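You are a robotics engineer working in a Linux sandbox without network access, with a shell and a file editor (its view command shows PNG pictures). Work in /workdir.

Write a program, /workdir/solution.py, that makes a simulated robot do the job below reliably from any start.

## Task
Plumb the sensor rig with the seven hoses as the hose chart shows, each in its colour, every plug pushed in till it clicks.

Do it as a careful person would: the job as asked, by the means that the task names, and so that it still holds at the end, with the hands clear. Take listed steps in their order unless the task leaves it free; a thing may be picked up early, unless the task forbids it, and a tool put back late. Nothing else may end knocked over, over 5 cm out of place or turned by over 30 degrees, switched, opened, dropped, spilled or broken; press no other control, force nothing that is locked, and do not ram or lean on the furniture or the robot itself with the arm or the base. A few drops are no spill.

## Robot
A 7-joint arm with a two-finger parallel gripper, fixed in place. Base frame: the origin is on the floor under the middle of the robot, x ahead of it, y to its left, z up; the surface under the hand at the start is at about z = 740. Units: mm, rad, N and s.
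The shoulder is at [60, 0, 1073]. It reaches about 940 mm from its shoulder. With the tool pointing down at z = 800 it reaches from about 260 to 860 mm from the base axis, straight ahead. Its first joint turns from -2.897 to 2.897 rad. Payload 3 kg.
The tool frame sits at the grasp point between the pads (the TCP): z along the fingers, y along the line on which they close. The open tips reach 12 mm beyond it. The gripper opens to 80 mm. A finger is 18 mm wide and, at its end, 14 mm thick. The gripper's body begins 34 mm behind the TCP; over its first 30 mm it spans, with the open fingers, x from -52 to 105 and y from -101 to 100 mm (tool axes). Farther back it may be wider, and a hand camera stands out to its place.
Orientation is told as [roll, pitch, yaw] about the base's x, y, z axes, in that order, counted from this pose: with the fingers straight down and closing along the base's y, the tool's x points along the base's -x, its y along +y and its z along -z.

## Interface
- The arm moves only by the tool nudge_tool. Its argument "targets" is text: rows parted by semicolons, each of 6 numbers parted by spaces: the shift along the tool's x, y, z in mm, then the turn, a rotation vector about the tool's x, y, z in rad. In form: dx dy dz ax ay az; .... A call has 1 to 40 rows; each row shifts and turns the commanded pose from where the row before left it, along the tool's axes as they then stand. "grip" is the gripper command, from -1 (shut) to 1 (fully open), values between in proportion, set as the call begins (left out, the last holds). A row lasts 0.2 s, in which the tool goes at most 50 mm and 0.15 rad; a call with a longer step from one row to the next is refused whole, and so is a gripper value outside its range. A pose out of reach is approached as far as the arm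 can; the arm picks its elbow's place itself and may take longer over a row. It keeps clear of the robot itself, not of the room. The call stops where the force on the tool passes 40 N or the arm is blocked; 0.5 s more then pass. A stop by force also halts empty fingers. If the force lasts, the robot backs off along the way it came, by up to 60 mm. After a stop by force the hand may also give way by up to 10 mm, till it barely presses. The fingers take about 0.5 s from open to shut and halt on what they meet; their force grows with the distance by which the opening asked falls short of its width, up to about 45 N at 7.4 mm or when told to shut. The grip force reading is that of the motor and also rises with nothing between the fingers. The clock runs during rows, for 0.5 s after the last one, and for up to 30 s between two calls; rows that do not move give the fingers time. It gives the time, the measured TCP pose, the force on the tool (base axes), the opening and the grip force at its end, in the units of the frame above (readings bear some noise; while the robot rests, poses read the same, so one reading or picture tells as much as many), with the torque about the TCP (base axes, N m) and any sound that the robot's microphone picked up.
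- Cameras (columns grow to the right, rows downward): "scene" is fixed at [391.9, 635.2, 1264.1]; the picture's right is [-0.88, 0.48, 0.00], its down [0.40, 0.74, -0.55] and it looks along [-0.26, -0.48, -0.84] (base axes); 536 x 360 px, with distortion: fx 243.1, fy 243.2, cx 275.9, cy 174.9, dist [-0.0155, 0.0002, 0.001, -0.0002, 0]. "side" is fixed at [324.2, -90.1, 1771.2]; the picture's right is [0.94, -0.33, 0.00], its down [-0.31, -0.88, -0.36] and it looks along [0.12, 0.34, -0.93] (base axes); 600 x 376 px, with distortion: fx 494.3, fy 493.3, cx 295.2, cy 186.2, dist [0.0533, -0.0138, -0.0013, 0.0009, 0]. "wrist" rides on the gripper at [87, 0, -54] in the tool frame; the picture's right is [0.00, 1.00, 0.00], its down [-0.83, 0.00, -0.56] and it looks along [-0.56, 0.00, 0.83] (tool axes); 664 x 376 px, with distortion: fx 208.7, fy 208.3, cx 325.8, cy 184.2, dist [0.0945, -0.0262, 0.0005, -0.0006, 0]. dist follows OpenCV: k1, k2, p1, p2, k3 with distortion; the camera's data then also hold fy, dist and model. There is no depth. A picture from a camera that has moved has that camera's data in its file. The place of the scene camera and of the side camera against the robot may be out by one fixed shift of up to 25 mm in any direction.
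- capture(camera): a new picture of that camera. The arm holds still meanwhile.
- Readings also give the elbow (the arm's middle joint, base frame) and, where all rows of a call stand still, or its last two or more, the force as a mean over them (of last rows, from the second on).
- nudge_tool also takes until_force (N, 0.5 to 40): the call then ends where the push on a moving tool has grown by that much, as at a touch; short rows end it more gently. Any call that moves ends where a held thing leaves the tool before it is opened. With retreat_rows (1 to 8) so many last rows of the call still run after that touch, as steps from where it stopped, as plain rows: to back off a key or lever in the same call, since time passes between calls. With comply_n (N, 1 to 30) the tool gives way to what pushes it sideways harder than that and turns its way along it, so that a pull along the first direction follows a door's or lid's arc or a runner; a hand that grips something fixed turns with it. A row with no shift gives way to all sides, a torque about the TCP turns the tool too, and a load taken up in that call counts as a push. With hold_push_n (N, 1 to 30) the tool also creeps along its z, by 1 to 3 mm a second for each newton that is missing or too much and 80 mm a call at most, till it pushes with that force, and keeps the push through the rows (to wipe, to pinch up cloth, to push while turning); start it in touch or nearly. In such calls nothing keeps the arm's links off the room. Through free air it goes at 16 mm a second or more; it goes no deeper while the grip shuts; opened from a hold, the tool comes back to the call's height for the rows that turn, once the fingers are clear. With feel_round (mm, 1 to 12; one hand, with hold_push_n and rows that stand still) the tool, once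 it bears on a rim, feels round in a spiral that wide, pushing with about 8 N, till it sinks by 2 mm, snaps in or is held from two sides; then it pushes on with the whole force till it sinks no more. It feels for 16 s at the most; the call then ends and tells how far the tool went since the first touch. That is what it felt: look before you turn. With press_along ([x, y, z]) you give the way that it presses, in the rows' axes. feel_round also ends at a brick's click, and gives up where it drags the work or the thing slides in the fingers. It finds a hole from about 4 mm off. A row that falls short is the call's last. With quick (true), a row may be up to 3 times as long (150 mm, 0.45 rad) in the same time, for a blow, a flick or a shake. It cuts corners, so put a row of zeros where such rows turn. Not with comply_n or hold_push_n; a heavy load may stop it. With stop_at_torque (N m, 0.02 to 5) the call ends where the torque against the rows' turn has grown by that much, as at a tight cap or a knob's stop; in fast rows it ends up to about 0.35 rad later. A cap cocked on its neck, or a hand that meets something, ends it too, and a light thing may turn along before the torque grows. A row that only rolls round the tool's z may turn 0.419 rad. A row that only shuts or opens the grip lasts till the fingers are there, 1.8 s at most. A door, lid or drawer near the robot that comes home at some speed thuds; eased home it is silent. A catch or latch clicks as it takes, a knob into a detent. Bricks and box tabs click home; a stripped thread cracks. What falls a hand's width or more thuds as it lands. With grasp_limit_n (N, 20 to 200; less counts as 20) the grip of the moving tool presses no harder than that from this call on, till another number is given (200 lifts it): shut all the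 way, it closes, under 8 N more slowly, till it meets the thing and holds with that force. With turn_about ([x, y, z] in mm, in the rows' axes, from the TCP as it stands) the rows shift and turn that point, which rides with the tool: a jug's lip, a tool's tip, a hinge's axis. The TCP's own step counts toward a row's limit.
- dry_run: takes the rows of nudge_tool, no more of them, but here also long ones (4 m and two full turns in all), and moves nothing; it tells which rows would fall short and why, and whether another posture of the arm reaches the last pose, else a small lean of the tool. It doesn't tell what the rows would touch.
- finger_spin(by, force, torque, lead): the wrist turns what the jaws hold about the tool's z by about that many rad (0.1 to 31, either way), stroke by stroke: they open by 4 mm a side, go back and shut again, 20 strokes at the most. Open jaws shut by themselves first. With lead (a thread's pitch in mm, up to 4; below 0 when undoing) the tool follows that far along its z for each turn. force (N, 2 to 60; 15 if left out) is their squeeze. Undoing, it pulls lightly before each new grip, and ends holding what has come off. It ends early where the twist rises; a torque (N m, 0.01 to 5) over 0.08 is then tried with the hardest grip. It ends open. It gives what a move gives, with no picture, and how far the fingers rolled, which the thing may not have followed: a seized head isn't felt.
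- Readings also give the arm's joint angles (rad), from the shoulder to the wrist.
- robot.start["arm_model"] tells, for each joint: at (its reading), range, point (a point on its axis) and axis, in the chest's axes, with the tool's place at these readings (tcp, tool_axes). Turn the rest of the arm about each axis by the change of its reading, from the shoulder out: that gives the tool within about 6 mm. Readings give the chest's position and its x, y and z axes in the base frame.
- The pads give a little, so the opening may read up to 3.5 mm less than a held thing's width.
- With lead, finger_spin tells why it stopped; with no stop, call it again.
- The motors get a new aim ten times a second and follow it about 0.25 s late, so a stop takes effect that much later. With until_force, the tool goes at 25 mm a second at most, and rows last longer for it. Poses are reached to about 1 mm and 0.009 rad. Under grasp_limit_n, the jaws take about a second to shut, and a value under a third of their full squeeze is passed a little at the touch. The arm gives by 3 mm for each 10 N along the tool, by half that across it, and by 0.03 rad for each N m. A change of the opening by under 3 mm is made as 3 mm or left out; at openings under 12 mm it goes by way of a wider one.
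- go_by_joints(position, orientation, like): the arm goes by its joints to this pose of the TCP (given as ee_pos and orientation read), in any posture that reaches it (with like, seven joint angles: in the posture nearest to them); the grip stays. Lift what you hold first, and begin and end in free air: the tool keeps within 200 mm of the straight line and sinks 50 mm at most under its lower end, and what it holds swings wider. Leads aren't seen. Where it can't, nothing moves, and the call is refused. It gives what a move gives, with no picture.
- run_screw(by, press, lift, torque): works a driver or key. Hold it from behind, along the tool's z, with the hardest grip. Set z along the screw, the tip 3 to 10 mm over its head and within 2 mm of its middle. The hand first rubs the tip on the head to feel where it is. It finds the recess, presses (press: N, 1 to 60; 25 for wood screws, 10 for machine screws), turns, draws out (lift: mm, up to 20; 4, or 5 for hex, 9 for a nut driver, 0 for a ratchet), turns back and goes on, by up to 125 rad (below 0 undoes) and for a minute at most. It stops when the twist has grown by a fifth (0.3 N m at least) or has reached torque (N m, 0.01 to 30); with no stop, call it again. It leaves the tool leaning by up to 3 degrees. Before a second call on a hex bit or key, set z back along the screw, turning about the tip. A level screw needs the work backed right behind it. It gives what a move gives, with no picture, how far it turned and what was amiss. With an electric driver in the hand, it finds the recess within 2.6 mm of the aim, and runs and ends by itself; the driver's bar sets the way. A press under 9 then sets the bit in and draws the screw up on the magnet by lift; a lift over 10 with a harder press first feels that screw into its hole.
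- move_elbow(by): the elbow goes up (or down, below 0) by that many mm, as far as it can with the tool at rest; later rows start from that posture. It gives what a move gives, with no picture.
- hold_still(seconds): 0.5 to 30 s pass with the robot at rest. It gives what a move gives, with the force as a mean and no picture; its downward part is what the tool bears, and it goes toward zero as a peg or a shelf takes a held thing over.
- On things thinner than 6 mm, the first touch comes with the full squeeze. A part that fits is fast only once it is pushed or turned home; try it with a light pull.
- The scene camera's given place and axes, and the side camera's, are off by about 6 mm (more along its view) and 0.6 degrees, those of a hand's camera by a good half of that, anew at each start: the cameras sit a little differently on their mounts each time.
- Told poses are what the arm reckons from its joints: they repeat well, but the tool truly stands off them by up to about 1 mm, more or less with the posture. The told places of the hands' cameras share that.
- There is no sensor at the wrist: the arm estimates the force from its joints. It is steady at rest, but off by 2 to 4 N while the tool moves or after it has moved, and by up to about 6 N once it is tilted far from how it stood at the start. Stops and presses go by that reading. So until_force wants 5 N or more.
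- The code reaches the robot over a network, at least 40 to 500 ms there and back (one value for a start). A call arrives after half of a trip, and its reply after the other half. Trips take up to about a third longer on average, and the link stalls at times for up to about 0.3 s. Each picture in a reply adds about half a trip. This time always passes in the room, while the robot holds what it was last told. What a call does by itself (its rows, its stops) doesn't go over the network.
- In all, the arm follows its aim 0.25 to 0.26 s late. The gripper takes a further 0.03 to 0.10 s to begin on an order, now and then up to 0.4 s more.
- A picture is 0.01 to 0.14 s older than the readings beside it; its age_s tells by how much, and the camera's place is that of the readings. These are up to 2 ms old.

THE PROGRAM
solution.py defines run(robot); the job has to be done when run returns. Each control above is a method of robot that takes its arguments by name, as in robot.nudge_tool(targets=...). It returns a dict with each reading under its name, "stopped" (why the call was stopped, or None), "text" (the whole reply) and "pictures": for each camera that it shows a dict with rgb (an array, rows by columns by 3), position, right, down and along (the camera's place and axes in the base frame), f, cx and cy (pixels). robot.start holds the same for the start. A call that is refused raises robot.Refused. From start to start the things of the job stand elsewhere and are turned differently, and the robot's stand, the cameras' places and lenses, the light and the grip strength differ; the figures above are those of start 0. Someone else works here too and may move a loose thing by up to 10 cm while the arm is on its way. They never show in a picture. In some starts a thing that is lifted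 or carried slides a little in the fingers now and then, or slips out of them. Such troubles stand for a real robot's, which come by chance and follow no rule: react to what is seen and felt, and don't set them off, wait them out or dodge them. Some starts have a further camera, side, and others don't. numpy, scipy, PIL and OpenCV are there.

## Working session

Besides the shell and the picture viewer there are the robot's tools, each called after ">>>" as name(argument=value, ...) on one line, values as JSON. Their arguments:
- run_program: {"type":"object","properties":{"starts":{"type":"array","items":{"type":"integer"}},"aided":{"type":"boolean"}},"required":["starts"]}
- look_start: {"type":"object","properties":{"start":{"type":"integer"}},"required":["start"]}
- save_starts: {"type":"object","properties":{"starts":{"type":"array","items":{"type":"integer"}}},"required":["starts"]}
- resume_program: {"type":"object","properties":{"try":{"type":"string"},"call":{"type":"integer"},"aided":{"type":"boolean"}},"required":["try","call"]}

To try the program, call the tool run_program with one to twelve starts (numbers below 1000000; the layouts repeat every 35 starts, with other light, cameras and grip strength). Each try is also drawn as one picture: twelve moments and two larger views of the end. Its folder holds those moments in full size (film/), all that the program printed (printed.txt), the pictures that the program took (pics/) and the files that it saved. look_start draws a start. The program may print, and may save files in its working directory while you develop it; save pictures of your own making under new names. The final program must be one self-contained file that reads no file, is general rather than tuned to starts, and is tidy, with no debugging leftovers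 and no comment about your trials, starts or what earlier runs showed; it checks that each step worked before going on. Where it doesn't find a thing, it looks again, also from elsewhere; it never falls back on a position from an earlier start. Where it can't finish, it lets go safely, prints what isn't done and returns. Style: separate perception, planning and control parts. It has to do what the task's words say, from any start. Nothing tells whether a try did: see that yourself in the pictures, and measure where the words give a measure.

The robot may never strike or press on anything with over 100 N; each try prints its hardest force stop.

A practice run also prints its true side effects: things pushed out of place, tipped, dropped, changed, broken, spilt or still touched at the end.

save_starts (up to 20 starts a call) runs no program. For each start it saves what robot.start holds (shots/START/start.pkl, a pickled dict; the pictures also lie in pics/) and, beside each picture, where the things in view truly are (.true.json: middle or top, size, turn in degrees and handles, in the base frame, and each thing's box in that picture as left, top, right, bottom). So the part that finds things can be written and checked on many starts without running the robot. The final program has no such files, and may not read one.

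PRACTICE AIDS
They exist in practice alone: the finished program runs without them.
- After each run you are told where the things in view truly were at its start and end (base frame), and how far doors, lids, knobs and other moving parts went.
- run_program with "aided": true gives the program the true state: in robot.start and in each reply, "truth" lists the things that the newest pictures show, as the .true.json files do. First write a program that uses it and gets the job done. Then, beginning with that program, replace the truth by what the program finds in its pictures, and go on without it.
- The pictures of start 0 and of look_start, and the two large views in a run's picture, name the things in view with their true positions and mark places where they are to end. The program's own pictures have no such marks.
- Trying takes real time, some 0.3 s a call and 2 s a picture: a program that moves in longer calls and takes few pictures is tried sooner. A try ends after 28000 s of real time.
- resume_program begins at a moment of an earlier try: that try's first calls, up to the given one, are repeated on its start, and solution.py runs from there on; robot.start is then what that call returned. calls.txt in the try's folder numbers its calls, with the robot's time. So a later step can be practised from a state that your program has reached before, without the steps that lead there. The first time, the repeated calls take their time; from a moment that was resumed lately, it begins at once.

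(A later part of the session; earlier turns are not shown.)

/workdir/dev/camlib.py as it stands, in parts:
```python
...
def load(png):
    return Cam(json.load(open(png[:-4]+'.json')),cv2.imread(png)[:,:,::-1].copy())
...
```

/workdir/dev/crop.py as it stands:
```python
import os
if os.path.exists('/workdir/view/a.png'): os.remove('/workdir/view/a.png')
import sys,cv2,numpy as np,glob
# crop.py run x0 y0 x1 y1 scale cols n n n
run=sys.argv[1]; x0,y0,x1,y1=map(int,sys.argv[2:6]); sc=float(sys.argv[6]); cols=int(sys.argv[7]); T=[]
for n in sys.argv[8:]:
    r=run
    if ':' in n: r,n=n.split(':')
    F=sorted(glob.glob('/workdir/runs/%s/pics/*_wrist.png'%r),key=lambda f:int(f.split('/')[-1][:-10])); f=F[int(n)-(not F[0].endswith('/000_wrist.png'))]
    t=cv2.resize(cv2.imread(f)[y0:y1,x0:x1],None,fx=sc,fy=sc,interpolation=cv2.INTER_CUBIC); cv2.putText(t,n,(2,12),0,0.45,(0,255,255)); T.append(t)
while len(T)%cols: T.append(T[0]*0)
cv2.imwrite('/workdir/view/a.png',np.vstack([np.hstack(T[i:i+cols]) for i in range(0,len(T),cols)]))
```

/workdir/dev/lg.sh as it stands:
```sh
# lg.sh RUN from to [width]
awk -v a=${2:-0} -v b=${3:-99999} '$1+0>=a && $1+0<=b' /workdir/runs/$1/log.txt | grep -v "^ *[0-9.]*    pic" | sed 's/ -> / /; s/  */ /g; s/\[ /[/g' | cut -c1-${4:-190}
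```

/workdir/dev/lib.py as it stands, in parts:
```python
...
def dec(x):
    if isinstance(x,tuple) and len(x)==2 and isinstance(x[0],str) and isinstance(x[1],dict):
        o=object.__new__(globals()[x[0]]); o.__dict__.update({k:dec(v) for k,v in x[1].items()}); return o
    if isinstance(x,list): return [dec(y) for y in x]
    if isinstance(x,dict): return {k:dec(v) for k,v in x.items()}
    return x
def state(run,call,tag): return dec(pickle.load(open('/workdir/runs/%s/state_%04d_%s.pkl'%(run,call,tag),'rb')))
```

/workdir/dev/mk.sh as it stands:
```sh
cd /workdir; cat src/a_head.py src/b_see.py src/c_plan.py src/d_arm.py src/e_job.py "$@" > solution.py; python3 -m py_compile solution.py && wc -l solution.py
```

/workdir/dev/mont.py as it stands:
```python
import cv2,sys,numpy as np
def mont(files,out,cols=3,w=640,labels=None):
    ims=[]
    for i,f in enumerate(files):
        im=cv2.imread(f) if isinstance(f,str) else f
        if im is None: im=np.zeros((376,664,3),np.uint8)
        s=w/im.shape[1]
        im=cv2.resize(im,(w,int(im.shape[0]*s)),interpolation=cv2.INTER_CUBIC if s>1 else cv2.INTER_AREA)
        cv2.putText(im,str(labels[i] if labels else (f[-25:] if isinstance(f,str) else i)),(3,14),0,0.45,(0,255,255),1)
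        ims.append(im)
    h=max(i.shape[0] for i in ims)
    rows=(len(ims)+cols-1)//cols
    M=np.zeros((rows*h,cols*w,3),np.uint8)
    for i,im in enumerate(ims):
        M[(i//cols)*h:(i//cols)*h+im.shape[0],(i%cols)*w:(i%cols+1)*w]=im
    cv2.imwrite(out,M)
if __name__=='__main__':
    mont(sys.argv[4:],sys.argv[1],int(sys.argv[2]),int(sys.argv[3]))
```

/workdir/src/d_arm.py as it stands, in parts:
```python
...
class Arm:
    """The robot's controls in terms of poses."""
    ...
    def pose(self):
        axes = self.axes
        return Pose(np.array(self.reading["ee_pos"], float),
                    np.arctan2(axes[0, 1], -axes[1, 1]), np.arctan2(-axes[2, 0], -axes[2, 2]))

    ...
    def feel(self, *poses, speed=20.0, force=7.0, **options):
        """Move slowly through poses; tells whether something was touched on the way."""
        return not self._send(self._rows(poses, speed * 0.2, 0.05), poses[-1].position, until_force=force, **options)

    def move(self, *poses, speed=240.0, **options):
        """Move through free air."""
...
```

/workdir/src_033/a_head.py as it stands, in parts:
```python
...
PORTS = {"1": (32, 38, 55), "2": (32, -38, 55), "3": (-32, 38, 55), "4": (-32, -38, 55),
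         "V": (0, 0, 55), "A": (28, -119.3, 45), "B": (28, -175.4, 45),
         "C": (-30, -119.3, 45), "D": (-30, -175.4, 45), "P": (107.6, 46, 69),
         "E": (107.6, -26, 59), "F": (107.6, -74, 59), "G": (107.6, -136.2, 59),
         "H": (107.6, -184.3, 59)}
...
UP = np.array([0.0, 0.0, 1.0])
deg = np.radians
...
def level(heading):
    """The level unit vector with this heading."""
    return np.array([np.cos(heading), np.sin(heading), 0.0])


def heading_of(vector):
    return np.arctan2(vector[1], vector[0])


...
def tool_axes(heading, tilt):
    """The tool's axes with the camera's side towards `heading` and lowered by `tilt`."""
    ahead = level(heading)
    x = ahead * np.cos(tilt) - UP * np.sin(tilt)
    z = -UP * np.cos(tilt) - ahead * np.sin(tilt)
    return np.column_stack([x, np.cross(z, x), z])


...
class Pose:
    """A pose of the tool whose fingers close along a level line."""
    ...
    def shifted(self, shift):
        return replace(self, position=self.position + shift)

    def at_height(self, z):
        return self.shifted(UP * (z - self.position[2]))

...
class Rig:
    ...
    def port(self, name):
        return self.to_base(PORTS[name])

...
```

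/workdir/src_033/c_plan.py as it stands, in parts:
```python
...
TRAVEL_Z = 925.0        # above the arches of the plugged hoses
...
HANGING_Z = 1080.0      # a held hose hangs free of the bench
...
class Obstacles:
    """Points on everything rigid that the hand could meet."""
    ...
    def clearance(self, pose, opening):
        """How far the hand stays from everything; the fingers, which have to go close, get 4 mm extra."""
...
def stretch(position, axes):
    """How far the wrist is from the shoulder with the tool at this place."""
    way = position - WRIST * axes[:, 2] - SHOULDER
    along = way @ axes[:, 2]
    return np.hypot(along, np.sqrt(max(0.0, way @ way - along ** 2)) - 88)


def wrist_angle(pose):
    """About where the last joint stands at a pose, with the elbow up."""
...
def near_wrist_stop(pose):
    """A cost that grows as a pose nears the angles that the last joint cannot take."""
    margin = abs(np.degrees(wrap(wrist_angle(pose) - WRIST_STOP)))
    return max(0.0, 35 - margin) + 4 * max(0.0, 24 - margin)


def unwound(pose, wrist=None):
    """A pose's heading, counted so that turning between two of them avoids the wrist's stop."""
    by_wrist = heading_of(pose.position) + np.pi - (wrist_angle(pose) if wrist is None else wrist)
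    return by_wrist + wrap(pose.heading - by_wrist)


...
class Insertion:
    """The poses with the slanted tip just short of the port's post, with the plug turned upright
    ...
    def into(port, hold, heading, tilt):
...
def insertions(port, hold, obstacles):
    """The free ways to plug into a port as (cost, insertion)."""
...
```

```bash
cd /workdir; sh dev/lg.sh 034_start45 240 275 330; grep -n "40 N" runs/034_start*/log.txt | cut -c1-330; sh dev/lg.sh 034_start45 620 700 260; cat runs/034_start45/printed.txt | tail -5
```

```text
 241.7 unfold q [-0.2 0.2 -0.1 2.2 -0.3 0.4 0.6] skew 0.07 > q [-0.4 -0.5 -0. 2.5 0. 1.1 -0.8] skew 0.00 
 249.2 loose_plugs [Plug([8 -280 14] h85 r0) Plug([-44 -276 14] h86 r0) Plug([-82 -273 14] h85 r0) Plug([46 -283 14] h84 r0)]
 261.6 measure Plug([8 -281 14] h85 r0) true d [0.1 1.6 0.5] rise 0 side 1.13 pic 31
 266.6 #149 Pose([9 -286 22] h85 t-35) F [1.6, 1.2, -2.1] 26.6 stopped in row 8: the force on the tool passed its limit at 40 N (the readings are from after the stop); the c
 268.5 held slide -0.5 y 0.3 score 0.50 pic 32 hand [0.2 0. 10.3] lean 35
 268.5 pick Plug([8 -281 14] h85 r0)
 268.5 >> lay_out [Ins(Pose([123 -198 78] h138 t20)) Plug([112 -404 14] h271 r0)] call 153 q [-0.7 1. -0.1 1.3 0.5 1.3 0.5] skew 0.11
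runs/034_start42/log.txt:124: 472.1      #236 Pose([ -36 -300   22] h229 t-15) F [0.3, 1.8, 0.3] 11.8  stopped in row 12: the force on the tool passed its limit at 40 N (the readings are from after the stop); the 
runs/034_start42/log.txt:491:1979.8      #1042 Pose([ -21 -260   21] h247 t7) F [-0.5, -0.2, -0.6] 26.6  stopped in row 10: the force on the tool passed its limit at 40 N (the readings are from after the stop); the 
runs/034_start45/log.txt:68: 266.6      #149 Pose([   9 -286   22] h85 t-35) F [1.6, 1.2, -2.1] 26.6  stopped in row 8: the force on the tool passed its limit at 40 N (the readings are from after the stop); the c
 622.4 elbow q [-0.2 -0. 0.7 2.9 -1. 0.9 -0.3] skew 0.83 > q [-0.2 -0. 0.7 2.9 -1. 0.9 -0.3] skew 0.83 
 625.0 measure Plug([-91 190 14] h277 r0) true d [1.2 -1.1 -0.3] rise 0 side 0.96 pic 63
 631.9 held slide -1.6 y 0.9 score 0.58 pic 64 hand [-1.8 -0.8 10.3] lean 45
 631.9 pick Plug([-91 190 14] h277 r0)
 631.9 >> lay_out [Ins(Pose([-22 -134 68] h118 t20)) Plug([42 -327 14] h289 r0)] call 351 q [-0.1 0.5 0.5 2.5 -1.3 1. -0.2] skew 0.66
 662.9 >> insert [C Ins(Pose([-22 -134 68] h118 t20))] call 356 q [-0.3 0.1 -0.2 2.5 -0.5 0.3 1. ] skew 0.14
 666.1 sight slide -2.7 y -0.2 score 0.60 port 0.90 [0.2 -0. 0. ] pic 67
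 675.7 turn_upright None Hold([-6.6 -0.2 9.3] 71) ball [-8.1 0.1 6.4] true [-8.9 0.5 23.9] hand [-7.1 -0.6 11.5] tilt 0 F [-0.4 2.1 -2.6] 
 685.0 find_hole None 0.4 2.6 ball [0.5 0. -0.4] true [0.1 -0. 16.9] hand [-6.7 -0.2 11.6] tilt 0 F [-0.9 2.2 -1.1] 
 694.3 push False ball [-0.1 0.3 -4.6] true [-0.8 0.5 12.9] hand [-6.6 -0.4 11.3] tilt 3 F [-3.8 -0.9 0.8] 9@25 14@23 21@22 18@22 23@22 25@21 1@21
 698.2 regrip None ball [-0.2 -0.7 -4.3] true [0.1 -0. 12.9] hand [-0.9 -0.7 13.5] tilt 1 F [1.3 1.9 -1.6] 
seated 1234ABCDEFGHPV
```

```bash
cd /workdir; python3 dev/crop.py 034_start42 0 0 664 376 0.75 3 19 20 21 22 28 29 && echo ok; sh dev/lg.sh 034_start42 520 1000 200 | grep -v unfold | cut -c1-200 | head -70
```

```text
ok
 527.9 elbow q [-0.5 0.2 0.5 2.1 -0.4 0.9 -1.3] skew 0.50 > q [-0.5 0.2 0.5 2.1 -0.4 0.9 -1.3] skew 0.50 
 545.5 set_down None
 545.5 >> plug_next [white] call 270 q [-0.5 0.2 0.5 2.1 -0.4 0.9 -1.3] skew 0.49
 553.5 loose_plugs [Plug([24 -292 14] h88 r0) Plug([-7 -245 14] h250 r-0) Plug([62 -291 14] h89 r0) Plug([115 -292 14] h88 r0) Plug([153 -292 14] h91 r0)]
 563.6 measure Plug([-8 -244 19] h258 r-23) true d [-0.3 -1.2 -0.5] rise 23 side 1.41 pic 59
 573.1 held slide -3.7 y 0.1 score 0.35 pic 60 hand [-0.2 -0.4 8.6] lean 15
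 577.2 held slide -2.6 y -0.0 score 0.35 pic 61 hand [3.5 -0.1 8. ] lean 15
 581.6 held slide -0.0 y -0.5 score 0.41 pic 62 hand [5.9 -0.6 7.5] lean 15
 581.6 pick Plug([-8 -244 19] h258 r-23)
 581.6 plan_set_down Plug([-38 -301 14] h229 r0)
 581.6 >> carry [Pose([-37 -300 23] h229 t-15) [627.1 188.6 798.8]] call 297 q [-0.5 0.7 0.5 2.1 -0.3 0.5 -1.9] skew 0.49
 594.6 elbow q [-0.5 0.2 0.5 2.1 -0.4 0.9 -1.3] skew 0.52 > q [-0.5 0.2 0.5 2.1 -0.4 0.9 -1.3] skew 0.52 
 612.3 set_down None
 612.3 >> plug_next [white] call 305 q [-0.5 0.2 0.5 2.1 -0.5 0.9 -1.3] skew 0.51
 620.5 loose_plugs [Plug([-1 -235 14] h252 r-0) Plug([24 -292 14] h88 r0) Plug([114 -292 14] h90 r0) Plug([62 -292 14] h89 r0) Plug([153 -292 14] h90 r0)]
 630.0 measure Plug([0 -234 13] h262 r-24) true d [-0.3 -0.5 -0.6] rise 31 side 1.50 pic 66
 639.9 held slide -5.7 y -0.2 score 0.33 pic 67 hand [-0.2 0.3 6.9] lean 22
 644.0 held slide -0.4 y -0.4 score 0.41 pic 68 hand [6. -0.5 6.3] lean 22
 644.0 pick Plug([0 -234 13] h262 r-24)
 644.0 plan_set_down Plug([-38 -301 14] h229 r0)
 644.0 >> carry [Pose([-37 -300 23] h229 t-15) [627.1 188.6 798.8]] call 328 q [-0.5 0.7 0.5 2.1 -0.3 0.5 -1.9] skew 0.51
 657.5 elbow q [-0.5 0.2 0.5 2.1 -0.4 0.9 -1.3] skew 0.55 > q [-0.5 0.2 0.5 2.1 -0.4 0.9 -1.3] skew 0.55 
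 675.0 set_down None
 675.0 >> plug_next [white] call 336 q [-0.5 0.2 0.5 2.1 -0.5 0.9 -1.3] skew 0.54
 683.2 loose_plugs [Plug([24 -293 14] h90 r0) Plug([115 -293 14] h90 r0) Plug([63 -292 14] h90 r0) Plug([-9 -247 14] h248 r-0) Plug([154 -292 14] h91 r0)]
 693.3 measure Plug([-10 -246 19] h256 r-23) true d [-0.3 -1. -0.4] rise 23 side 1.44 pic 72
 702.9 held slide -3.1 y -0.3 score 0.33 pic 73 hand [1.5 -0.1 8.5] lean 15
 707.0 held slide -2.8 y -0.0 score 0.33 pic 74 hand [3.3 -0.1 8. ] lean 15
 711.2 held slide -1.2 y -0.1 score 0.42 pic 75 hand [6.1 -0.3 7.8] lean 15
 711.2 pick Plug([-10 -246 19] h256 r-23)
 711.2 plan_set_down Plug([-38 -301 14] h229 r0)
 711.2 >> carry [Pose([-37 -300 23] h229 t-15) [627.1 188.6 798.8]] call 363 q [-0.5 0.6 0.5 2.1 -0.3 0.5 -1.8] skew 0.48
 724.1 elbow q [-0.5 0.2 0.5 2.1 -0.4 0.9 -1.3] skew 0.53 > q [-0.5 0.2 0.5 2.1 -0.4 0.9 -1.3] skew 0.53 
 742.0 set_down None
 742.0 >> plug_next [white] call 371 q [-0.5 0.2 0.5 2.1 -0.5 0.9 -1.3] skew 0.52
 754.6 loose_plugs [Plug([115 -293 14] h89 r0) Plug([154 -292 14] h91 r0) Plug([-12 -248 14] h249 r-0) Plug([63 -293 14] h89 r0) Plug([24 -293 14] h89 r0)]
 766.5 measure Plug([24 -292 15] h90 r0) true d [-0.9 0.4 -0. ] rise 0 side 1.27 pic 79
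 774.0 held slide -0.9 y 0.8 score 0.55 pic 80 hand [-2.5 0.1 10. ] lean 45
 774.0 pick Plug([24 -292 15] h90 r0)
 774.0 >> lay_out [Ins(Pose([101 -202 81] h69 t15)) Plug([0 -376 14] h241 r0)] call 391 q [-0.2 1. 0. 1.3 0.5 1.5 0.5] skew 0.02
 799.4 >> insert [H Ins(Pose([101 -202 81] h69 t15))] call 396 q [0.4 0.4 -0.2 2. -0.3 0.8 1.7] skew 0.12
 803.0 sight slide -0.6 y 0.3 score 0.49 port 0.92 [0.7 1.7 0. ] pic 83
 813.5 turn_upright None Hold([-6.5 0.3 11.4] 77) ball [-6.9 2. 6.6] true [-7.5 1.5 25.2] hand [-7.3 0.8 12.4] tilt 4 F [0.7 -0.7 -0.4] 
 823.5 find_hole None 1.5 2.3 ball [0.3 1.8 -1.2] true [0.1 2. 17.2] hand [-7. 0.1 12.6] tilt 0 F [0.1 -1. 0.4] 
 832.2 push True ball [1.2 1.5 -8.1] true [0.1 2. 10.2] hand [-7. -0.2 12.6] tilt 1 F [-0.7 -5.2 2.7] 10@27 15@26 19@25 19@23 19@21 3@21
 832.2 seat None
 841.1 >> plug_next [white] call 421 q [0.5 0.3 -0.2 1.9 -0.3 0.9 1.7] skew 0.13
 852.1 loose_plugs [Plug([-12 -246 14] h252 r-0) Plug([-3 -400 14] h253 r-0) Plug([115 -292 14] h89 r0)]
 862.0 measure Plug([-3 -398 15] h255 r0) true d [-0.3 -1.9 0. ] rise 1 side 1.34 pic 87
 869.7 held slide -0.9 y -0.4 score 0.54 pic 88 hand [-1.8 0.2 10.8] lean 45
 869.7 pick Plug([-3 -398 15] h255 r0)
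 869.7 >> carry [Pose([8 -15 78] h119 t20) [658.9 152.5 798.8]] call 441 q [0.1 0.8 -0.1 1.8 -1.4 0.6 -0.8] skew 0.02
 885.5 >> insert [V Ins(Pose([8 -15 78] h119 t20))] call 443 q [0.2 -0.2 0.3 2.6 -0.4 0.5 1.2] skew 0.36
 886.6 elbow q [0.2 -0.2 0.3 2.6 -0.4 0.5 1.2] skew 0.36 > q [0.2 -0.2 0.3 2.6 -0.4 0.5 1.2] skew 0.36 
 891.3 sight slide -0.3 y 0.7 score 0.44 port 0.92 [1. -0.6 0. ] pic 91
 900.7 turn_upright None Hold([-5.9 0.7 11.5] 71) ball [-8.9 -0.5 5.6] true [-9.4 0.6 23.2] hand [-6. -0.4 13.5] tilt 1 F [1.1 -0.3 -1.4] 
 910.5 find_hole None 0.3 2.4 ball [0.3 -0.7 -0.1] true [0.4 -0.1 17.2] hand [-5.5 0.1 13.6] tilt 1 F [0.1 -0.5 -1.5] 
 917.9 push True ball [1. -0.6 -6.3] true [0.4 -0.1 11.2] hand [-5.6 0.2 13.5] tilt 1 F [-2.4 -3.3 -1.9] 10@27 16@26 19@25 18@22 -2@22
 917.9 seat None
 926.4 >> plug_next [blue] call 467 q [0.5 -0.2 0.1 2.7 -0.5 0.5 1.3] skew 0.21
 940.1 loose_plugs [Plug([35 193 14] h262 r-0) Plug([72 188 14] h264 r-0)]
 949.5 elbow q [0.8 0.4 0.4 2.3 -0.8 1.2 -0.4] skew 0.47 > q [0.8 0.4 0.4 2.3 -0.8 1.2 -0.4] skew 0.47 
 953.2 measure Plug([72 189 15] h262 r0) side 0.90 pic 95
 961.0 held slide -1.0 y -0.7 score 0.54 pic 96 
 961.0 pick Plug([72 189 15] h262 r0)
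 961.0 >> lay_out [Ins(Pose([38 -132 68] h129 t20)) Plug([7 -338 14] h265 r0)] call 488 q [0.8 0.7 0.3 1.9 -0.9 1.2 -0.4] skew 0.33
 992.9 >> insert [A Ins(Pose([38 -132 68] h129 t20))] call 493 q [0.5 0.1 -0.2 2.5 -0.5 0.2 0.9] skew 0.16
 996.7 sight slide -0.3 y 0.6 score 0.62 port 0.64 [1.6 -1.1 0. ] pic 99
```

View /workdir/view/a.png

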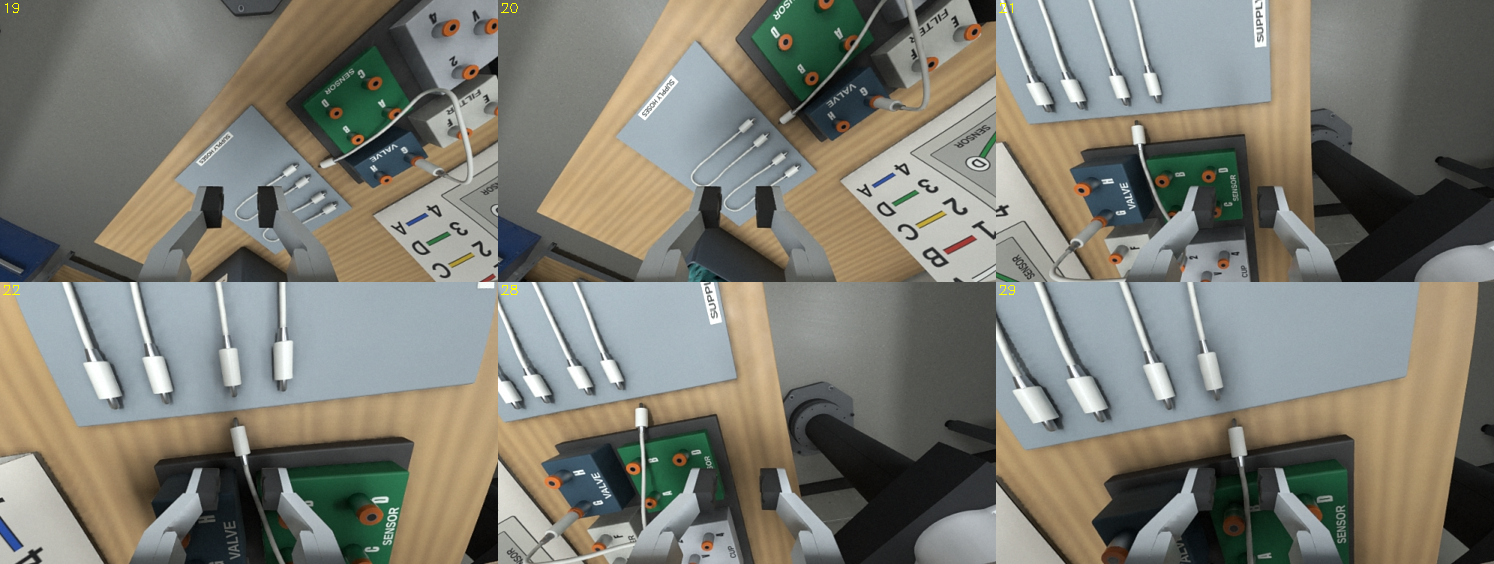

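```bash
cd /workdir; ls runs/034_start45 | head -20; sed -n 146,152p runs/034_start45/calls.txt | cut -c1-300; cat > /tmp/p42.py <<'E'
exec(open('/workdir/dev/lib.py').read())
S=state('034_start42',51,'lay_out'); st=S['st']; rig=st['rig']; print(rig.origin,np.degrees(rig.yaw))
loose=[p for v in st['lying'].values() for p in v]
ob=Obstacles(rig,st['seated'],loose,st['mats'])
hold=st['holding']
for n in 'GF':
    L=insertions(rig.port(n),hold,ob)
    best={}
    for c,i in L:
        h=round(np.degrees(i.home.heading-rig.yaw))%360
        if h not in best or c<best[h][0]: best[h]=(c,np.degrees(i.home.tilt),near_wrist_stop(i.home),np.degrees(wrist_angle(i.home)))
    print(n,' '.join('h%d:%.0f(t%.0f w%.0f)'%(h,v[0],v[1],v[2]) for h,v in sorted(best.items())))
    print([ (h,[round(stretch(Insertion.into(rig.port(n),hold,rig.yaw+deg(h),deg(t)).home.position,tool_axes(rig.yaw+deg(h),deg(t)))) for t in (10,20)], round(ob.clearance(Insertion.into(rig.port(n),hold,rig.yaw+deg(h),deg(20)).home,22.),1)) for h in range(60,200,20)])
print(st['taken'], st['mats'].edges[1])
E
python3 /tmp/p42.py
```

```text
calls.txt
film
film.png
log.txt
measure_014.pkl
measure_023.pkl
measure_031.pkl
measure_039.pkl
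measure_047.pkl
measure_055.pkl
measure_063.pkl
measure_071.pkl
measure_079.pkl
measure_087.pkl
measure_095.pkl
measure_103.pkl
measure_112.pkl
measure_120.pkl
pics
printed.txt
146 261.6 s nudge_tool
147 261.8 s capture
148 264.4 s nudge_tool
149 266.6 s nudge_tool
150 267.4 s nudge_tool
151 268.5 s nudge_tool
152 268.7 s capture
[456.3 219.8 739.8] 41.3605486135488
G h59:42(t10 w12) h119:20(t30 w0) h129:11(t30 w0) h139:1(t20 w0) h149:1(t20 w0) h159:1(t20 w0) h169:1(t20 w0) h179:1(t20 w0) h189:1(t20 w0) h199:1(t20 w0) h209:1(t20 w0) h219:1(t20 w0) h229:1(t20 w0) h239:1(t20 w0) h249:1(t20 w0) h259:14(t30 w0) h319:37(t10 w0) h329:15(t10 w0) h339:7(t15 w0)
[(60, [519, 527], np.float64(-10.5)), (80, [504, 501], np.float64(-10.7)), (100, [490, 476], np.float64(-2.4)), (120, [479, 458], np.float64(9.0)), (140, [472, 447], np.float64(13.1)), (160, [471, 444], np.float64(12.5)), (180, [474, 449], np.float64(13.0))]
F h119:20(t25 w0) h129:8(t25 w0) h139:1(t20 w0) h149:1(t20 w0) h159:1(t20 w0) h169:1(t20 w0) h179:1(t20 w0) h189:1(t20 w0) h199:1(t20 w0) h209:1(t20 w0) h219:1(t20 w0) h229:5(t25 w0) h239:15(t25 w0)
[(60, [502, 514], np.float64(-11.2)), (80, [487, 487], np.float64(-10.3)), (100, [472, 462], np.float64(-2.8)), (120, [461, 441], np.float64(10.3)), (140, [453, 428], np.float64(13.1)), (160, [449, 423], np.float64(12.5)), (180, [451, 426], np.float64(13.0))]
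Plug(centre=array([625.8, -18.1, 754.8]), axis=array([-0.7,  0.7,  0. ])) [[  -0.4   -0.9  116.1]
 [   0.9   -0.4 -798.6]
 [  -0.9    0.4  559.7]
 [   0.4    0.9 -394.4]
 [  -0.9   -0.4  526. ]
 [  -0.8   -0.7  412.4]
 [   0.4   -0.9 -411.5]
 [  -0.4    0.9  188. ]
 [   0.9    0.4 -795.5]
 [   0.8    0.7 -651.3]
 [   0.7   -0.7 -580.4]
 [  -0.7    0.7  419.3]
 [   0.7   -0.7 -581.4]
 [   0.7   -0.7 -580.8]
 [  -0.7    0.7  421.5]
 [  -0.7    0.7  421.4]]
```

```bash
cd /workdir; cat dev/drift2.py; ls runs | wc -l; ls runs | cut -c1-3 | sort | uniq -c | tail -8; df -h /workdir | tail -1
```

```text
exec(open('/workdir/dev/lib.py').read())
import re
def rows(pats):
  R=[]
  for pat in pats:
    for d in sorted(glob.glob('/workdir/runs/'+pat)):
        run=d.split('/')[-1]; st=0
        for l in open(d+'/log.txt'):
            l=re.sub(r' +',' ',l).replace('[ ','[')
            m=re.search(r'>> plug_next .* call (\d+)',l)
            if m: c0=int(m[1])
            m=re.search(r'>> lay_out .*h(\d+) t.*Plug\(\[(\S+) (\S+) \S+\] h(\d+).*call (\d+)',l)
            if m:
                i,x,y,h=map(float,m.groups()[:4]); s=state(run,int(m[5]),'lay_out')['st']; s0=state(run,c0,'plug_next')['st']; t=s['taken']
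                tw=[p for v in s0['lying'].values() for p in v if 25<np.linalg.norm(p.centre-t.centre)<45 and p.axis@t.axis>.9]
                side=np.sign(np.cross(t.axis,tw[0].centre-t.centre)[2]) if tw else 0; st=1 if side else 0; continue
            m=re.search(r'>> insert \[(\w)',l)
            if m and st==1: port=m[1]; st=2; continue
            if st==2 and 'TROUBLE' in l: st=0
            m=re.search(r'measure Plug\(\[(\S+) (\S+) (\S+)\] h(\d+) r(\S+)\)(?:.*rise (\d+))?',l)
            if st==2 and m:
                P=np.array(PORTS[port][:2]); q=np.array([float(m[1]),float(m[2])])-P; u=level(deg(h))[:2]; v=level(deg(h+90))[:2]
                R.append((port,side,(i-h)%360-180,(float(m[4])-h+180)%360-180,q@u-220,q@v,float(m[6]) if m[6] else -float(m[5]),run)); st=0
  return R
if __name__=='__main__':
  R=rows(sys.argv[1:])
  for side in (1,-1):
    print('twin on','left' if side>0 else 'right')
    for lo in range(-120,130,20):
        E=[r for r in R if r[1]==side and lo<=r[2]<lo+20]
        if E: A=np.array([r[2:7] for r in E]); print('  off',lo,len(E),''.join(sorted(r[0] for r in E)),'| off,dh,out,left,rise mean',A.mean(0).round(),'sd',A.std(0).round()[1:])
102
     12 026
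      1 027
      1 028
      1 029
     12 030
      1 031
     12 032
     12 034
/dev/vda        252G  3.0G   79G   4% /
```

```bash
cd /workdir; python3 dev/drift2.py '02*' '03*' 2>&1 | cut -c1-220
```

```text
twin on left
  off -80 16 GPPPPPPPPPPPPPPP | off,dh,out,left,rise mean [-72.  -1.  -8. -47.   2.] sd [18. 30. 23.  7.]
  off -40 11 11111111111 | off,dh,out,left,rise mean [-26. -14.  23. -13.   0.] sd [2. 6. 3. 0.]
  off -20 35 11111111113333333333333333333333AAA | off,dh,out,left,rise mean [ -8. -17.  17.  -9.   3.] sd [ 6.  6. 19.  5.]
  off 0 63 1111111111111111333333333333333333AAAABCCCCCCCCCCCCCCCCCCCCCCCC | off,dh,out,left,rise mean [  9. -22.  10.  -4.   9.] sd [ 5.  7. 10.  6.]
  off 20 24 11111111AAAACCCCCCCCCCCD | off,dh,out,left,rise mean [ 25. -27.  -8.   7.  11.] sd [10. 23. 15.  6.]
  off 40 10 AACCCCCCCC | off,dh,out,left,rise mean [ 51. -44. -66.  27.  24.] sd [2. 9. 9. 3.]
  off 60 9 AAAAAAACC | off,dh,out,left,rise mean [ 67. -40. -77.  44.  21.] sd [3. 7. 3. 4.]
  off 80 1 G | off,dh,out,left,rise mean [  98.  -33. -107.   49.   17.] sd [0. 0. 0. 0.]
twin on right
  off -100 5 PPPPP | off,dh,out,left,rise mean [-88.  28. -94. -59.  23.] sd [2. 8. 6. 3.]
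  off -80 8 PPPPPPPP | off,dh,out,left,rise mean [-71.  35. -99. -51.  27.] sd [ 4. 14.  5.  1.]
  off -60 8 HHHHHHHP | off,dh,out,left,rise mean [ -51.   55. -113.    2.   21.] sd [18. 22. 17.  5.]
  off -20 7 AHHHHPP | off,dh,out,left,rise mean [-8. 18. 15. -1.  6.] sd [2. 4. 3. 3.]
  off 0 13 AHHHHPPPPPPPP | off,dh,out,left,rise mean [ 8. 13. 22.  2.  5.] sd [3. 4. 6. 3.]
  off 20 25 AAAAAAAAAAAAAAACCGGGGHHHH | off,dh,out,left,rise mean [30. 14. 25. 15.  0.] sd [4. 8. 7. 1.]
  off 40 25 AAAGGGGGGGGGGGGGGGHHHHHPP | off,dh,out,left,rise mean [51. 15.  2. 33.  4.] sd [ 7. 54. 13. 17.]
  off 60 34 AAAGGGGGGGGGGGGGGGGGGHHHHHHHHHHHHP | off,dh,out,left,rise mean [70.  9.  9. 52.  1.] sd [10. 10. 15.  2.]
  off 80 14 GGGGGGGHHHHHHH | off,dh,out,left,rise mean [ 87.   2. -12.  63.   7.] sd [12. 21. 13.  8.]
  off 100 1 H | off,dh,out,left,rise mean [106.  -1. -24.  41.   0.] sd [0. 0. 0. 0.]
```

```bash
cd /workdir; cat > src/x_probe.py <<'E'


def run(robot):
    arm = Arm(robot)
    top = arm.pose
    print(top)
    for speed, depth in ((12, 18.5), (12, 17), (12, 20), (12, 19), (8, 18.5), (8, 17), (6, 18.5)):
        arm.feel(top.shifted(UP * -depth), speed=speed)
        print(speed, depth, arm.pose.position.round(1), arm.force, arm.reading["stopped"])
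        arm.move(top, speed=30)
        arm.move(top, speed=30)
E
sh dev/mk.sh src/x_probe.py
```

```text
1719 solution.py
```

>>> resume_program(try="034_start45", call=148, aided=true)

```text
start 45: the program ran to its end; ended at 299 s after 21 calls; force stops 0; side effects: none; picture: runs/035_start45/film.png
truly, at the start (base frame, mm): red hose middle [505.0, 155.0, 751.0]; red hose plug middle [501.0, 61.0, 754.0], turned 9.0 degrees; red hose plug middle [538.0, 67.0, 754.0], turned -170.0 degrees; white hose middle [648.0, -513.0, 751.0]; white hose plug middle [633.0, -420.0, 754.0], turned 178.0 degrees; white hose plug middle [671.0, -422.0, 754.0], turned -3.0 degrees; white hose middle [558.0, -509.0, 751.0]; white hose plug middle [544.0, -416.0, 754.0], turned 178.0 degrees; white hose plug middle [582.0, -418.0, 754.0], turned -3.0 degrees; white hose middle [468.0, -504.0, 751.0]; white hose plug middle [454.0, -411.0, 754.0], turned 178.0 degrees; white hose plug middle [492.0, -413.0, 754.0], turned -3.0 degrees; yellow hose middle [433.0, 142.0, 751.0]; yellow hose plug middle [430.0, 49.0, 754.0], turned -169.0 degrees; yellow hose plug middle [467.0, 55.0, 754.0], turned -169.0 degrees; green hose middle [647.0, 177.0, 751.0]
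truly, at the end (base frame, mm): red hose middle [505.0, 155.0, 751.0]; red hose plug middle [501.0, 61.0, 754.0], turned 9.0 degrees; red hose plug middle [538.0, 67.0, 754.0], turned -170.0 degrees; white hose middle [673.0, -270.0, 863.0]; white hose plug middle [637.0, -270.0, 810.0], turned 148.0 degrees; white hose plug middle [636.0, -208.0, 810.0], turned 85.0 degrees; white hose middle [558.0, -509.0, 751.0]; white hose plug middle [544.0, -416.0, 755.0], turned 166.0 degrees; white hose plug middle [582.0, -418.0, 755.0], turned -2.0 degrees; white hose middle [468.0, -504.0, 751.0]; white hose plug middle [454.0, -411.0, 755.0], turned 166.0 degrees; white hose plug middle [492.0, -413.0, 755.0], turned -2.0 degrees; yellow hose middle [433.0, 142.0, 751.0]; yellow hose plug middle [430.0, 49.0, 754.0], turned -169.0 degrees; yellow hose plug middle [467.0, 55.0, 754.0], turned -169.0 degrees; green hose middle [647.0, 177.0, 751.0]
Pose(position=array([ 544.4, -420.5,  775.1]), heading=np.float64(1.5193110216130021), tilt=np.float64(-0.6070037480975933))
12 18.5 [ 544.6 -421.1  762.3] [ 1.4  1.6 -2.6] stopped in row 8: the force on the tool changed by as much as was asked; the commanded pose now lies on the row's line, as far along as the tool got
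12 17 [ 543.9 -420.7  762.5] [ 1.3  2.4 -2.3] stopped in row 8: the force on the tool changed by as much as was asked; the commanded pose now lies on the row's line, as far along as the tool got
12 20 [ 545.1 -421.5  762.3] [ 1.1  2.6 -3.3] stopped in row 9: the force on the tool changed by as much as was asked; the commanded pose now lies on the row's line, as far along as the tool got
12 19 [ 543.9 -420.4  762.2] [ 1.5  1.1 -2.8] stopped in row 8: the force on the tool changed by as much as was asked; the commanded pose now lies on the row's line, as far along as the tool got
8 18.5 [ 544.7 -420.5  762.3] [ 0.6  0.3 -1.9] stopped in row 11: the force on the tool changed by as much as was asked; the commanded pose now lies on the row's line, as far along as the tool got
8 17 [ 544.3 -421.3  762.2] [ 0.3  2.5 -1.3] stopped in row 11: the force on the tool changed by as much as was asked; the commanded pose now lies on the row's line, as far along as the tool got
6 18.5 [ 545.  -421.7  762. ] [ 1.3  0.7 -2.1] stopped in row 16: the force on the tool changed by as much as was asked; the commanded pose now lies on the row's line, as far along as the tool got
```

```bash
cd /workdir; cat > /tmp/d3.py <<'E'
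exec(open('/workdir/dev/lib.py').read())
import re
R=[]
for d in sorted(glob.glob('/workdir/runs/02*')+glob.glob('/workdir/runs/03[0-4]*')):
    run=d.split('/')[-1]; st=0
    for l in open(d+'/log.txt'):
        l=re.sub(r' +',' ',l).replace('[ ','[')
        m=re.search(r'>> lay_out .*h(\d+) t.*Plug\(\[(\S+) (\S+) \S+\] h(\d+).*call (\d+)',l)
        if m:
            i,x,y,h=map(float,m.groups()[:4]); S=state(run,int(m[5]),'lay_out'); far=S['args'][1]
            inward=-far.axis; above=Pose(far.centre-30*inward,heading_of(inward),deg(-30)).at_height(HANGING_Z)
            w=near_wrist_stop(above); st=1; continue
        m=re.search(r'>> insert \[(\w)',l)
        if m and st==1: port=m[1]; st=2; continue
        if st==2 and 'TROUBLE' in l: st=0
        m=re.search(r'measure Plug\(\[(\S+) (\S+) (\S+)\] h(\d+) r(\S+)\)(?:.*rise (\d+))?',l)
        if st==2 and m:
            P=np.array(PORTS[port][:2]); q=np.array([float(m[1]),float(m[2])])-P; u=level(deg(h))[:2]; v=level(deg(h+90))[:2]
            R.append((run,port,round(w),(i-h)%360-180,round(q@u-220),round(q@v))); st=0
print(len(R))
for r in R:
    if r[2]>0: print(r)
E
python3 /tmp/d3.py; sh dev/lg.sh 034_start42 1940 2130 200 | grep -v unfold | cut -c1-170
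```

```text
330
1952.1 inspect lost set() pic 178
1952.1 >> plug_next [white] call 1026 q [0.2 0.4 0.2 1.7 -0.1 1.2 0. ] skew 0.15
1963.2 loose_plugs [Plug([-19 -260 14] h238 r-0)]
1972.7 measure Plug([-20 -259 19] h247 r-22) true d [-0.6 -1.6 -0.1] rise 24 side 1.40 pic 182
1979.8 #1042 Pose([-21 -260 21] h247 t7) F [-0.5, -0.2, -0.6] 26.6 stopped in row 10: the force on the tool passed its limit at 40 N (the readings are from after the stop
1982.0 held slide -3.9 y -0.3 score 0.36 pic 183 hand [0.5 -0.4 8.5] lean 17
1986.1 held slide -1.4 y 0.2 score 0.41 pic 184 hand [4. -0.3 8.3] lean 17
1986.1 pick Plug([-20 -259 19] h247 r-22)
1986.1 plan_set_down Plug([64 -352 14] h259 r0)
1986.1 >> carry [Pose([65 -350 23] h259 t-15) [627.1 188.6 798.8]] call 1049 q [-0.4 0.6 0.4 2.1 -0.2 0.5 -1.8] skew 0.37
1998.9 elbow q [-0.3 0.4 0.4 1.8 -0.5 0.9 -1.7] skew 0.39 > q [-0.3 0.4 0.4 1.8 -0.5 0.9 -1.7] skew 0.39 
2016.7 set_down None
2016.7 >> plug_next [white] call 1057 q [-0.3 0.5 0.4 1.8 -0.5 0.9 -1.7] skew 0.37
2025.2 loose_plugs [Plug([62 -312 14] h270 r-0)]
2034.7 measure Plug([61 -311 16] h272 r0) true d [0.1 -1.7 0.1] rise 6 side 1.32 pic 188
2042.7 held slide -0.4 y -1.1 score 0.56 pic 189 hand [-1.9 0.2 10.8] lean 48
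2042.7 pick Plug([61 -311 16] h272 r0)
2042.7 >> carry [Pose([120 -85 82] h139 t20) [627.1 188.6 798.8]] call 1077 q [0.1 0.7 -0. 1.9 -1.6 0.6 -0.8] skew 0.12
2056.9 >> insert [F Ins(Pose([120 -85 82] h139 t20))] call 1079 q [0.2 0.1 0.2 2.2 -0.4 0.5 0.7] skew 0.23
2061.5 sight slide 0.0 y 0.5 score 0.46 port 0.91 [1.1 -0.3 0. ] pic 192
2072.1 turn_upright None Hold([-6. 0.5 12. ] 73) ball [-8.9 -0.5 7. ] true [-8. 0.3 25.2] hand [-5.9 -0.3 13.1] tilt 5 F [-1. -0.1 0.6] 
2082.3 find_hole None 1.0 1.8 ball [0.6 0.1 -0.2] true [2. 0.3 18.2] hand [-5.5 0.3 12.7] tilt 2 F [-1.2 0.6 0.5] 
2092.4 push False ball [1.7 0.1 -3.8] true [2. 0.3 14.2] hand [-4.8 0.3 13. ] tilt 1 F [-2.3 -2.5 3.7] 9@28 14@27 20@25 23@25 23@25 24@25 4@25
2096.8 regrip None ball [1.9 1. -5.1] true [2. 1.3 14.2] hand [-1.9 -0.4 11.5] tilt 2 F [0.3 0.2 1. ] 
2104.1 push True ball [1.6 0.6 -9.3] true [1. 0.3 10.2] hand [-2.7 0.2 11.7] tilt 1 F [-3.8 -2.4 3.1] 13@24 19@24 24@24 23@21 3@20
2104.1 seat None
2120.7 inspect lost set() pic 195
```

```bash
cd /workdir; sed -i 's/w=near_wrist_stop(above); st=1/w=np.degrees(unwound(S["args"][0].at_post.at_height(TRAVEL_Z-15))-unwound(above)); st=1/; s/if r\[2\]>0: print(r)/if abs(r[2]-r[3])>10: print(r)/' /tmp/d3.py; python3 /tmp/d3.py
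cat > /tmp/d4.py <<'E'
exec(open('/workdir/dev/lib.py').read())
import re
for d in sorted(glob.glob('/workdir/runs/02*')+glob.glob('/workdir/runs/03[0-4]*')):
    run=d.split('/')[-1]
    for f in sorted(glob.glob(d+'/state_*_lay_out.pkl')):
        S=dec(pickle.load(open(f,'rb'))); far=S['args'][1]; ins=S['args'][0]
        inward=-far.axis; above=Pose(far.centre-30*inward,heading_of(inward),deg(-30)).at_height(HANGING_Z)
        w=np.degrees(unwound(ins.at_post.at_height(TRAVEL_Z-15))-unwound(above))
        if abs(w)>115 or near_wrist_stop(above): print(run,f[-16:],S['st']['hose'],round(w),near_wrist_stop(above))
E
python3 /tmp/d4.py; cat dev/t_plan.py
```

```text
330
('026_start14', 'H', 300, -60.0, -126, -15)
('026_start15', 'H', 317, -43.0, -149, 38)
('026_start16', 'H', 304, -56.0, -129, 3)
('026_start20', 'H', 312, -48.0, -100, 15)
('026_start21', 'H', 314, -46.0, -110, -2)
('026_start8', 'H', 309, -51.0, -113, 3)
('030_start28', 'H', 306, -54.0, -107, 0)
('034_start42', 'G', 293, -67.0, -119, 31)
026_start14 0147_lay_out.pkl HV 300 0.0
026_start15 0161_lay_out.pkl HV 317 0.0
026_start16 0157_lay_out.pkl HV 304 0.0
026_start18 0142_lay_out.pkl HV 296 0.0
026_start18 0247_lay_out.pkl HV 296 0.0
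026_start18 0279_lay_out.pkl HV 117 0.0
026_start20 0143_lay_out.pkl HV 312 0.0
026_start21 0146_lay_out.pkl HV 314 0.0
026_start8 0151_lay_out.pkl HV 309 0.0
030_start28 0152_lay_out.pkl HV 306 0.0
030_start31 0146_lay_out.pkl HV 310 0.0
030_start31 0232_lay_out.pkl HV 310 0.0
034_start42 0051_lay_out.pkl FG 293 0.0
exec(open('/workdir/dev/lib.py').read())
def F(r,x): return '(%d %d h%d)'%(*r.to_rig(x.centre)[:2],np.degrees(heading_of(x.axis)-r.yaw)%360)
R={}
class A:
    def reaches(s,*a): return True
    def over(s,p): return [p]
for run in sorted(glob.glob('/workdir/runs/030_*'))[:int(sys.argv[1])]:
    run=run.split('/')[-1]; seen=set()
    for f in sorted(glob.glob('/workdir/runs/%s/state_*_plug_next.pkl'%run)):
        s=dec(pickle.load(open(f,'rb'))); st=s['st']; colour=s['args'][0]
        if st['hose'] in seen: continue
        seen.add(st['hose']); p=object.__new__(Plumber); p.__dict__.update(st); p.arm=A(); r=p.rig; t=time.time()
        k=p.choose_plug(colour); t=time.time()-t
        if k is None: continue
        ends=p.hose_ends(colour,k); curl=curl_of(k,ends); hold=lying_hold(deg(45))
        c,name,pl=plan_lay_out(r,p.ways_in(hold),k,curl,p.mats,p.obstacles(ends),p.loose(ends))
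        i=p.plan_insertion(name,hold,heading_of(pl.axis),curl).home
        R.setdefault(st['hose'],[]).append('%s:x%d%s>%s%s i%d/%d e%d'%(run[9:],r.to_rig(k.centre)[0],'RoL'[int(curl)+1],name,F(r,pl),np.degrees(i.heading-r.yaw)%360,np.degrees(i.tilt),off_line(i.heading,heading_of(pl.axis))*curl))
for k,v in R.items(): print(k,'  '.join(v))
print(t)
```

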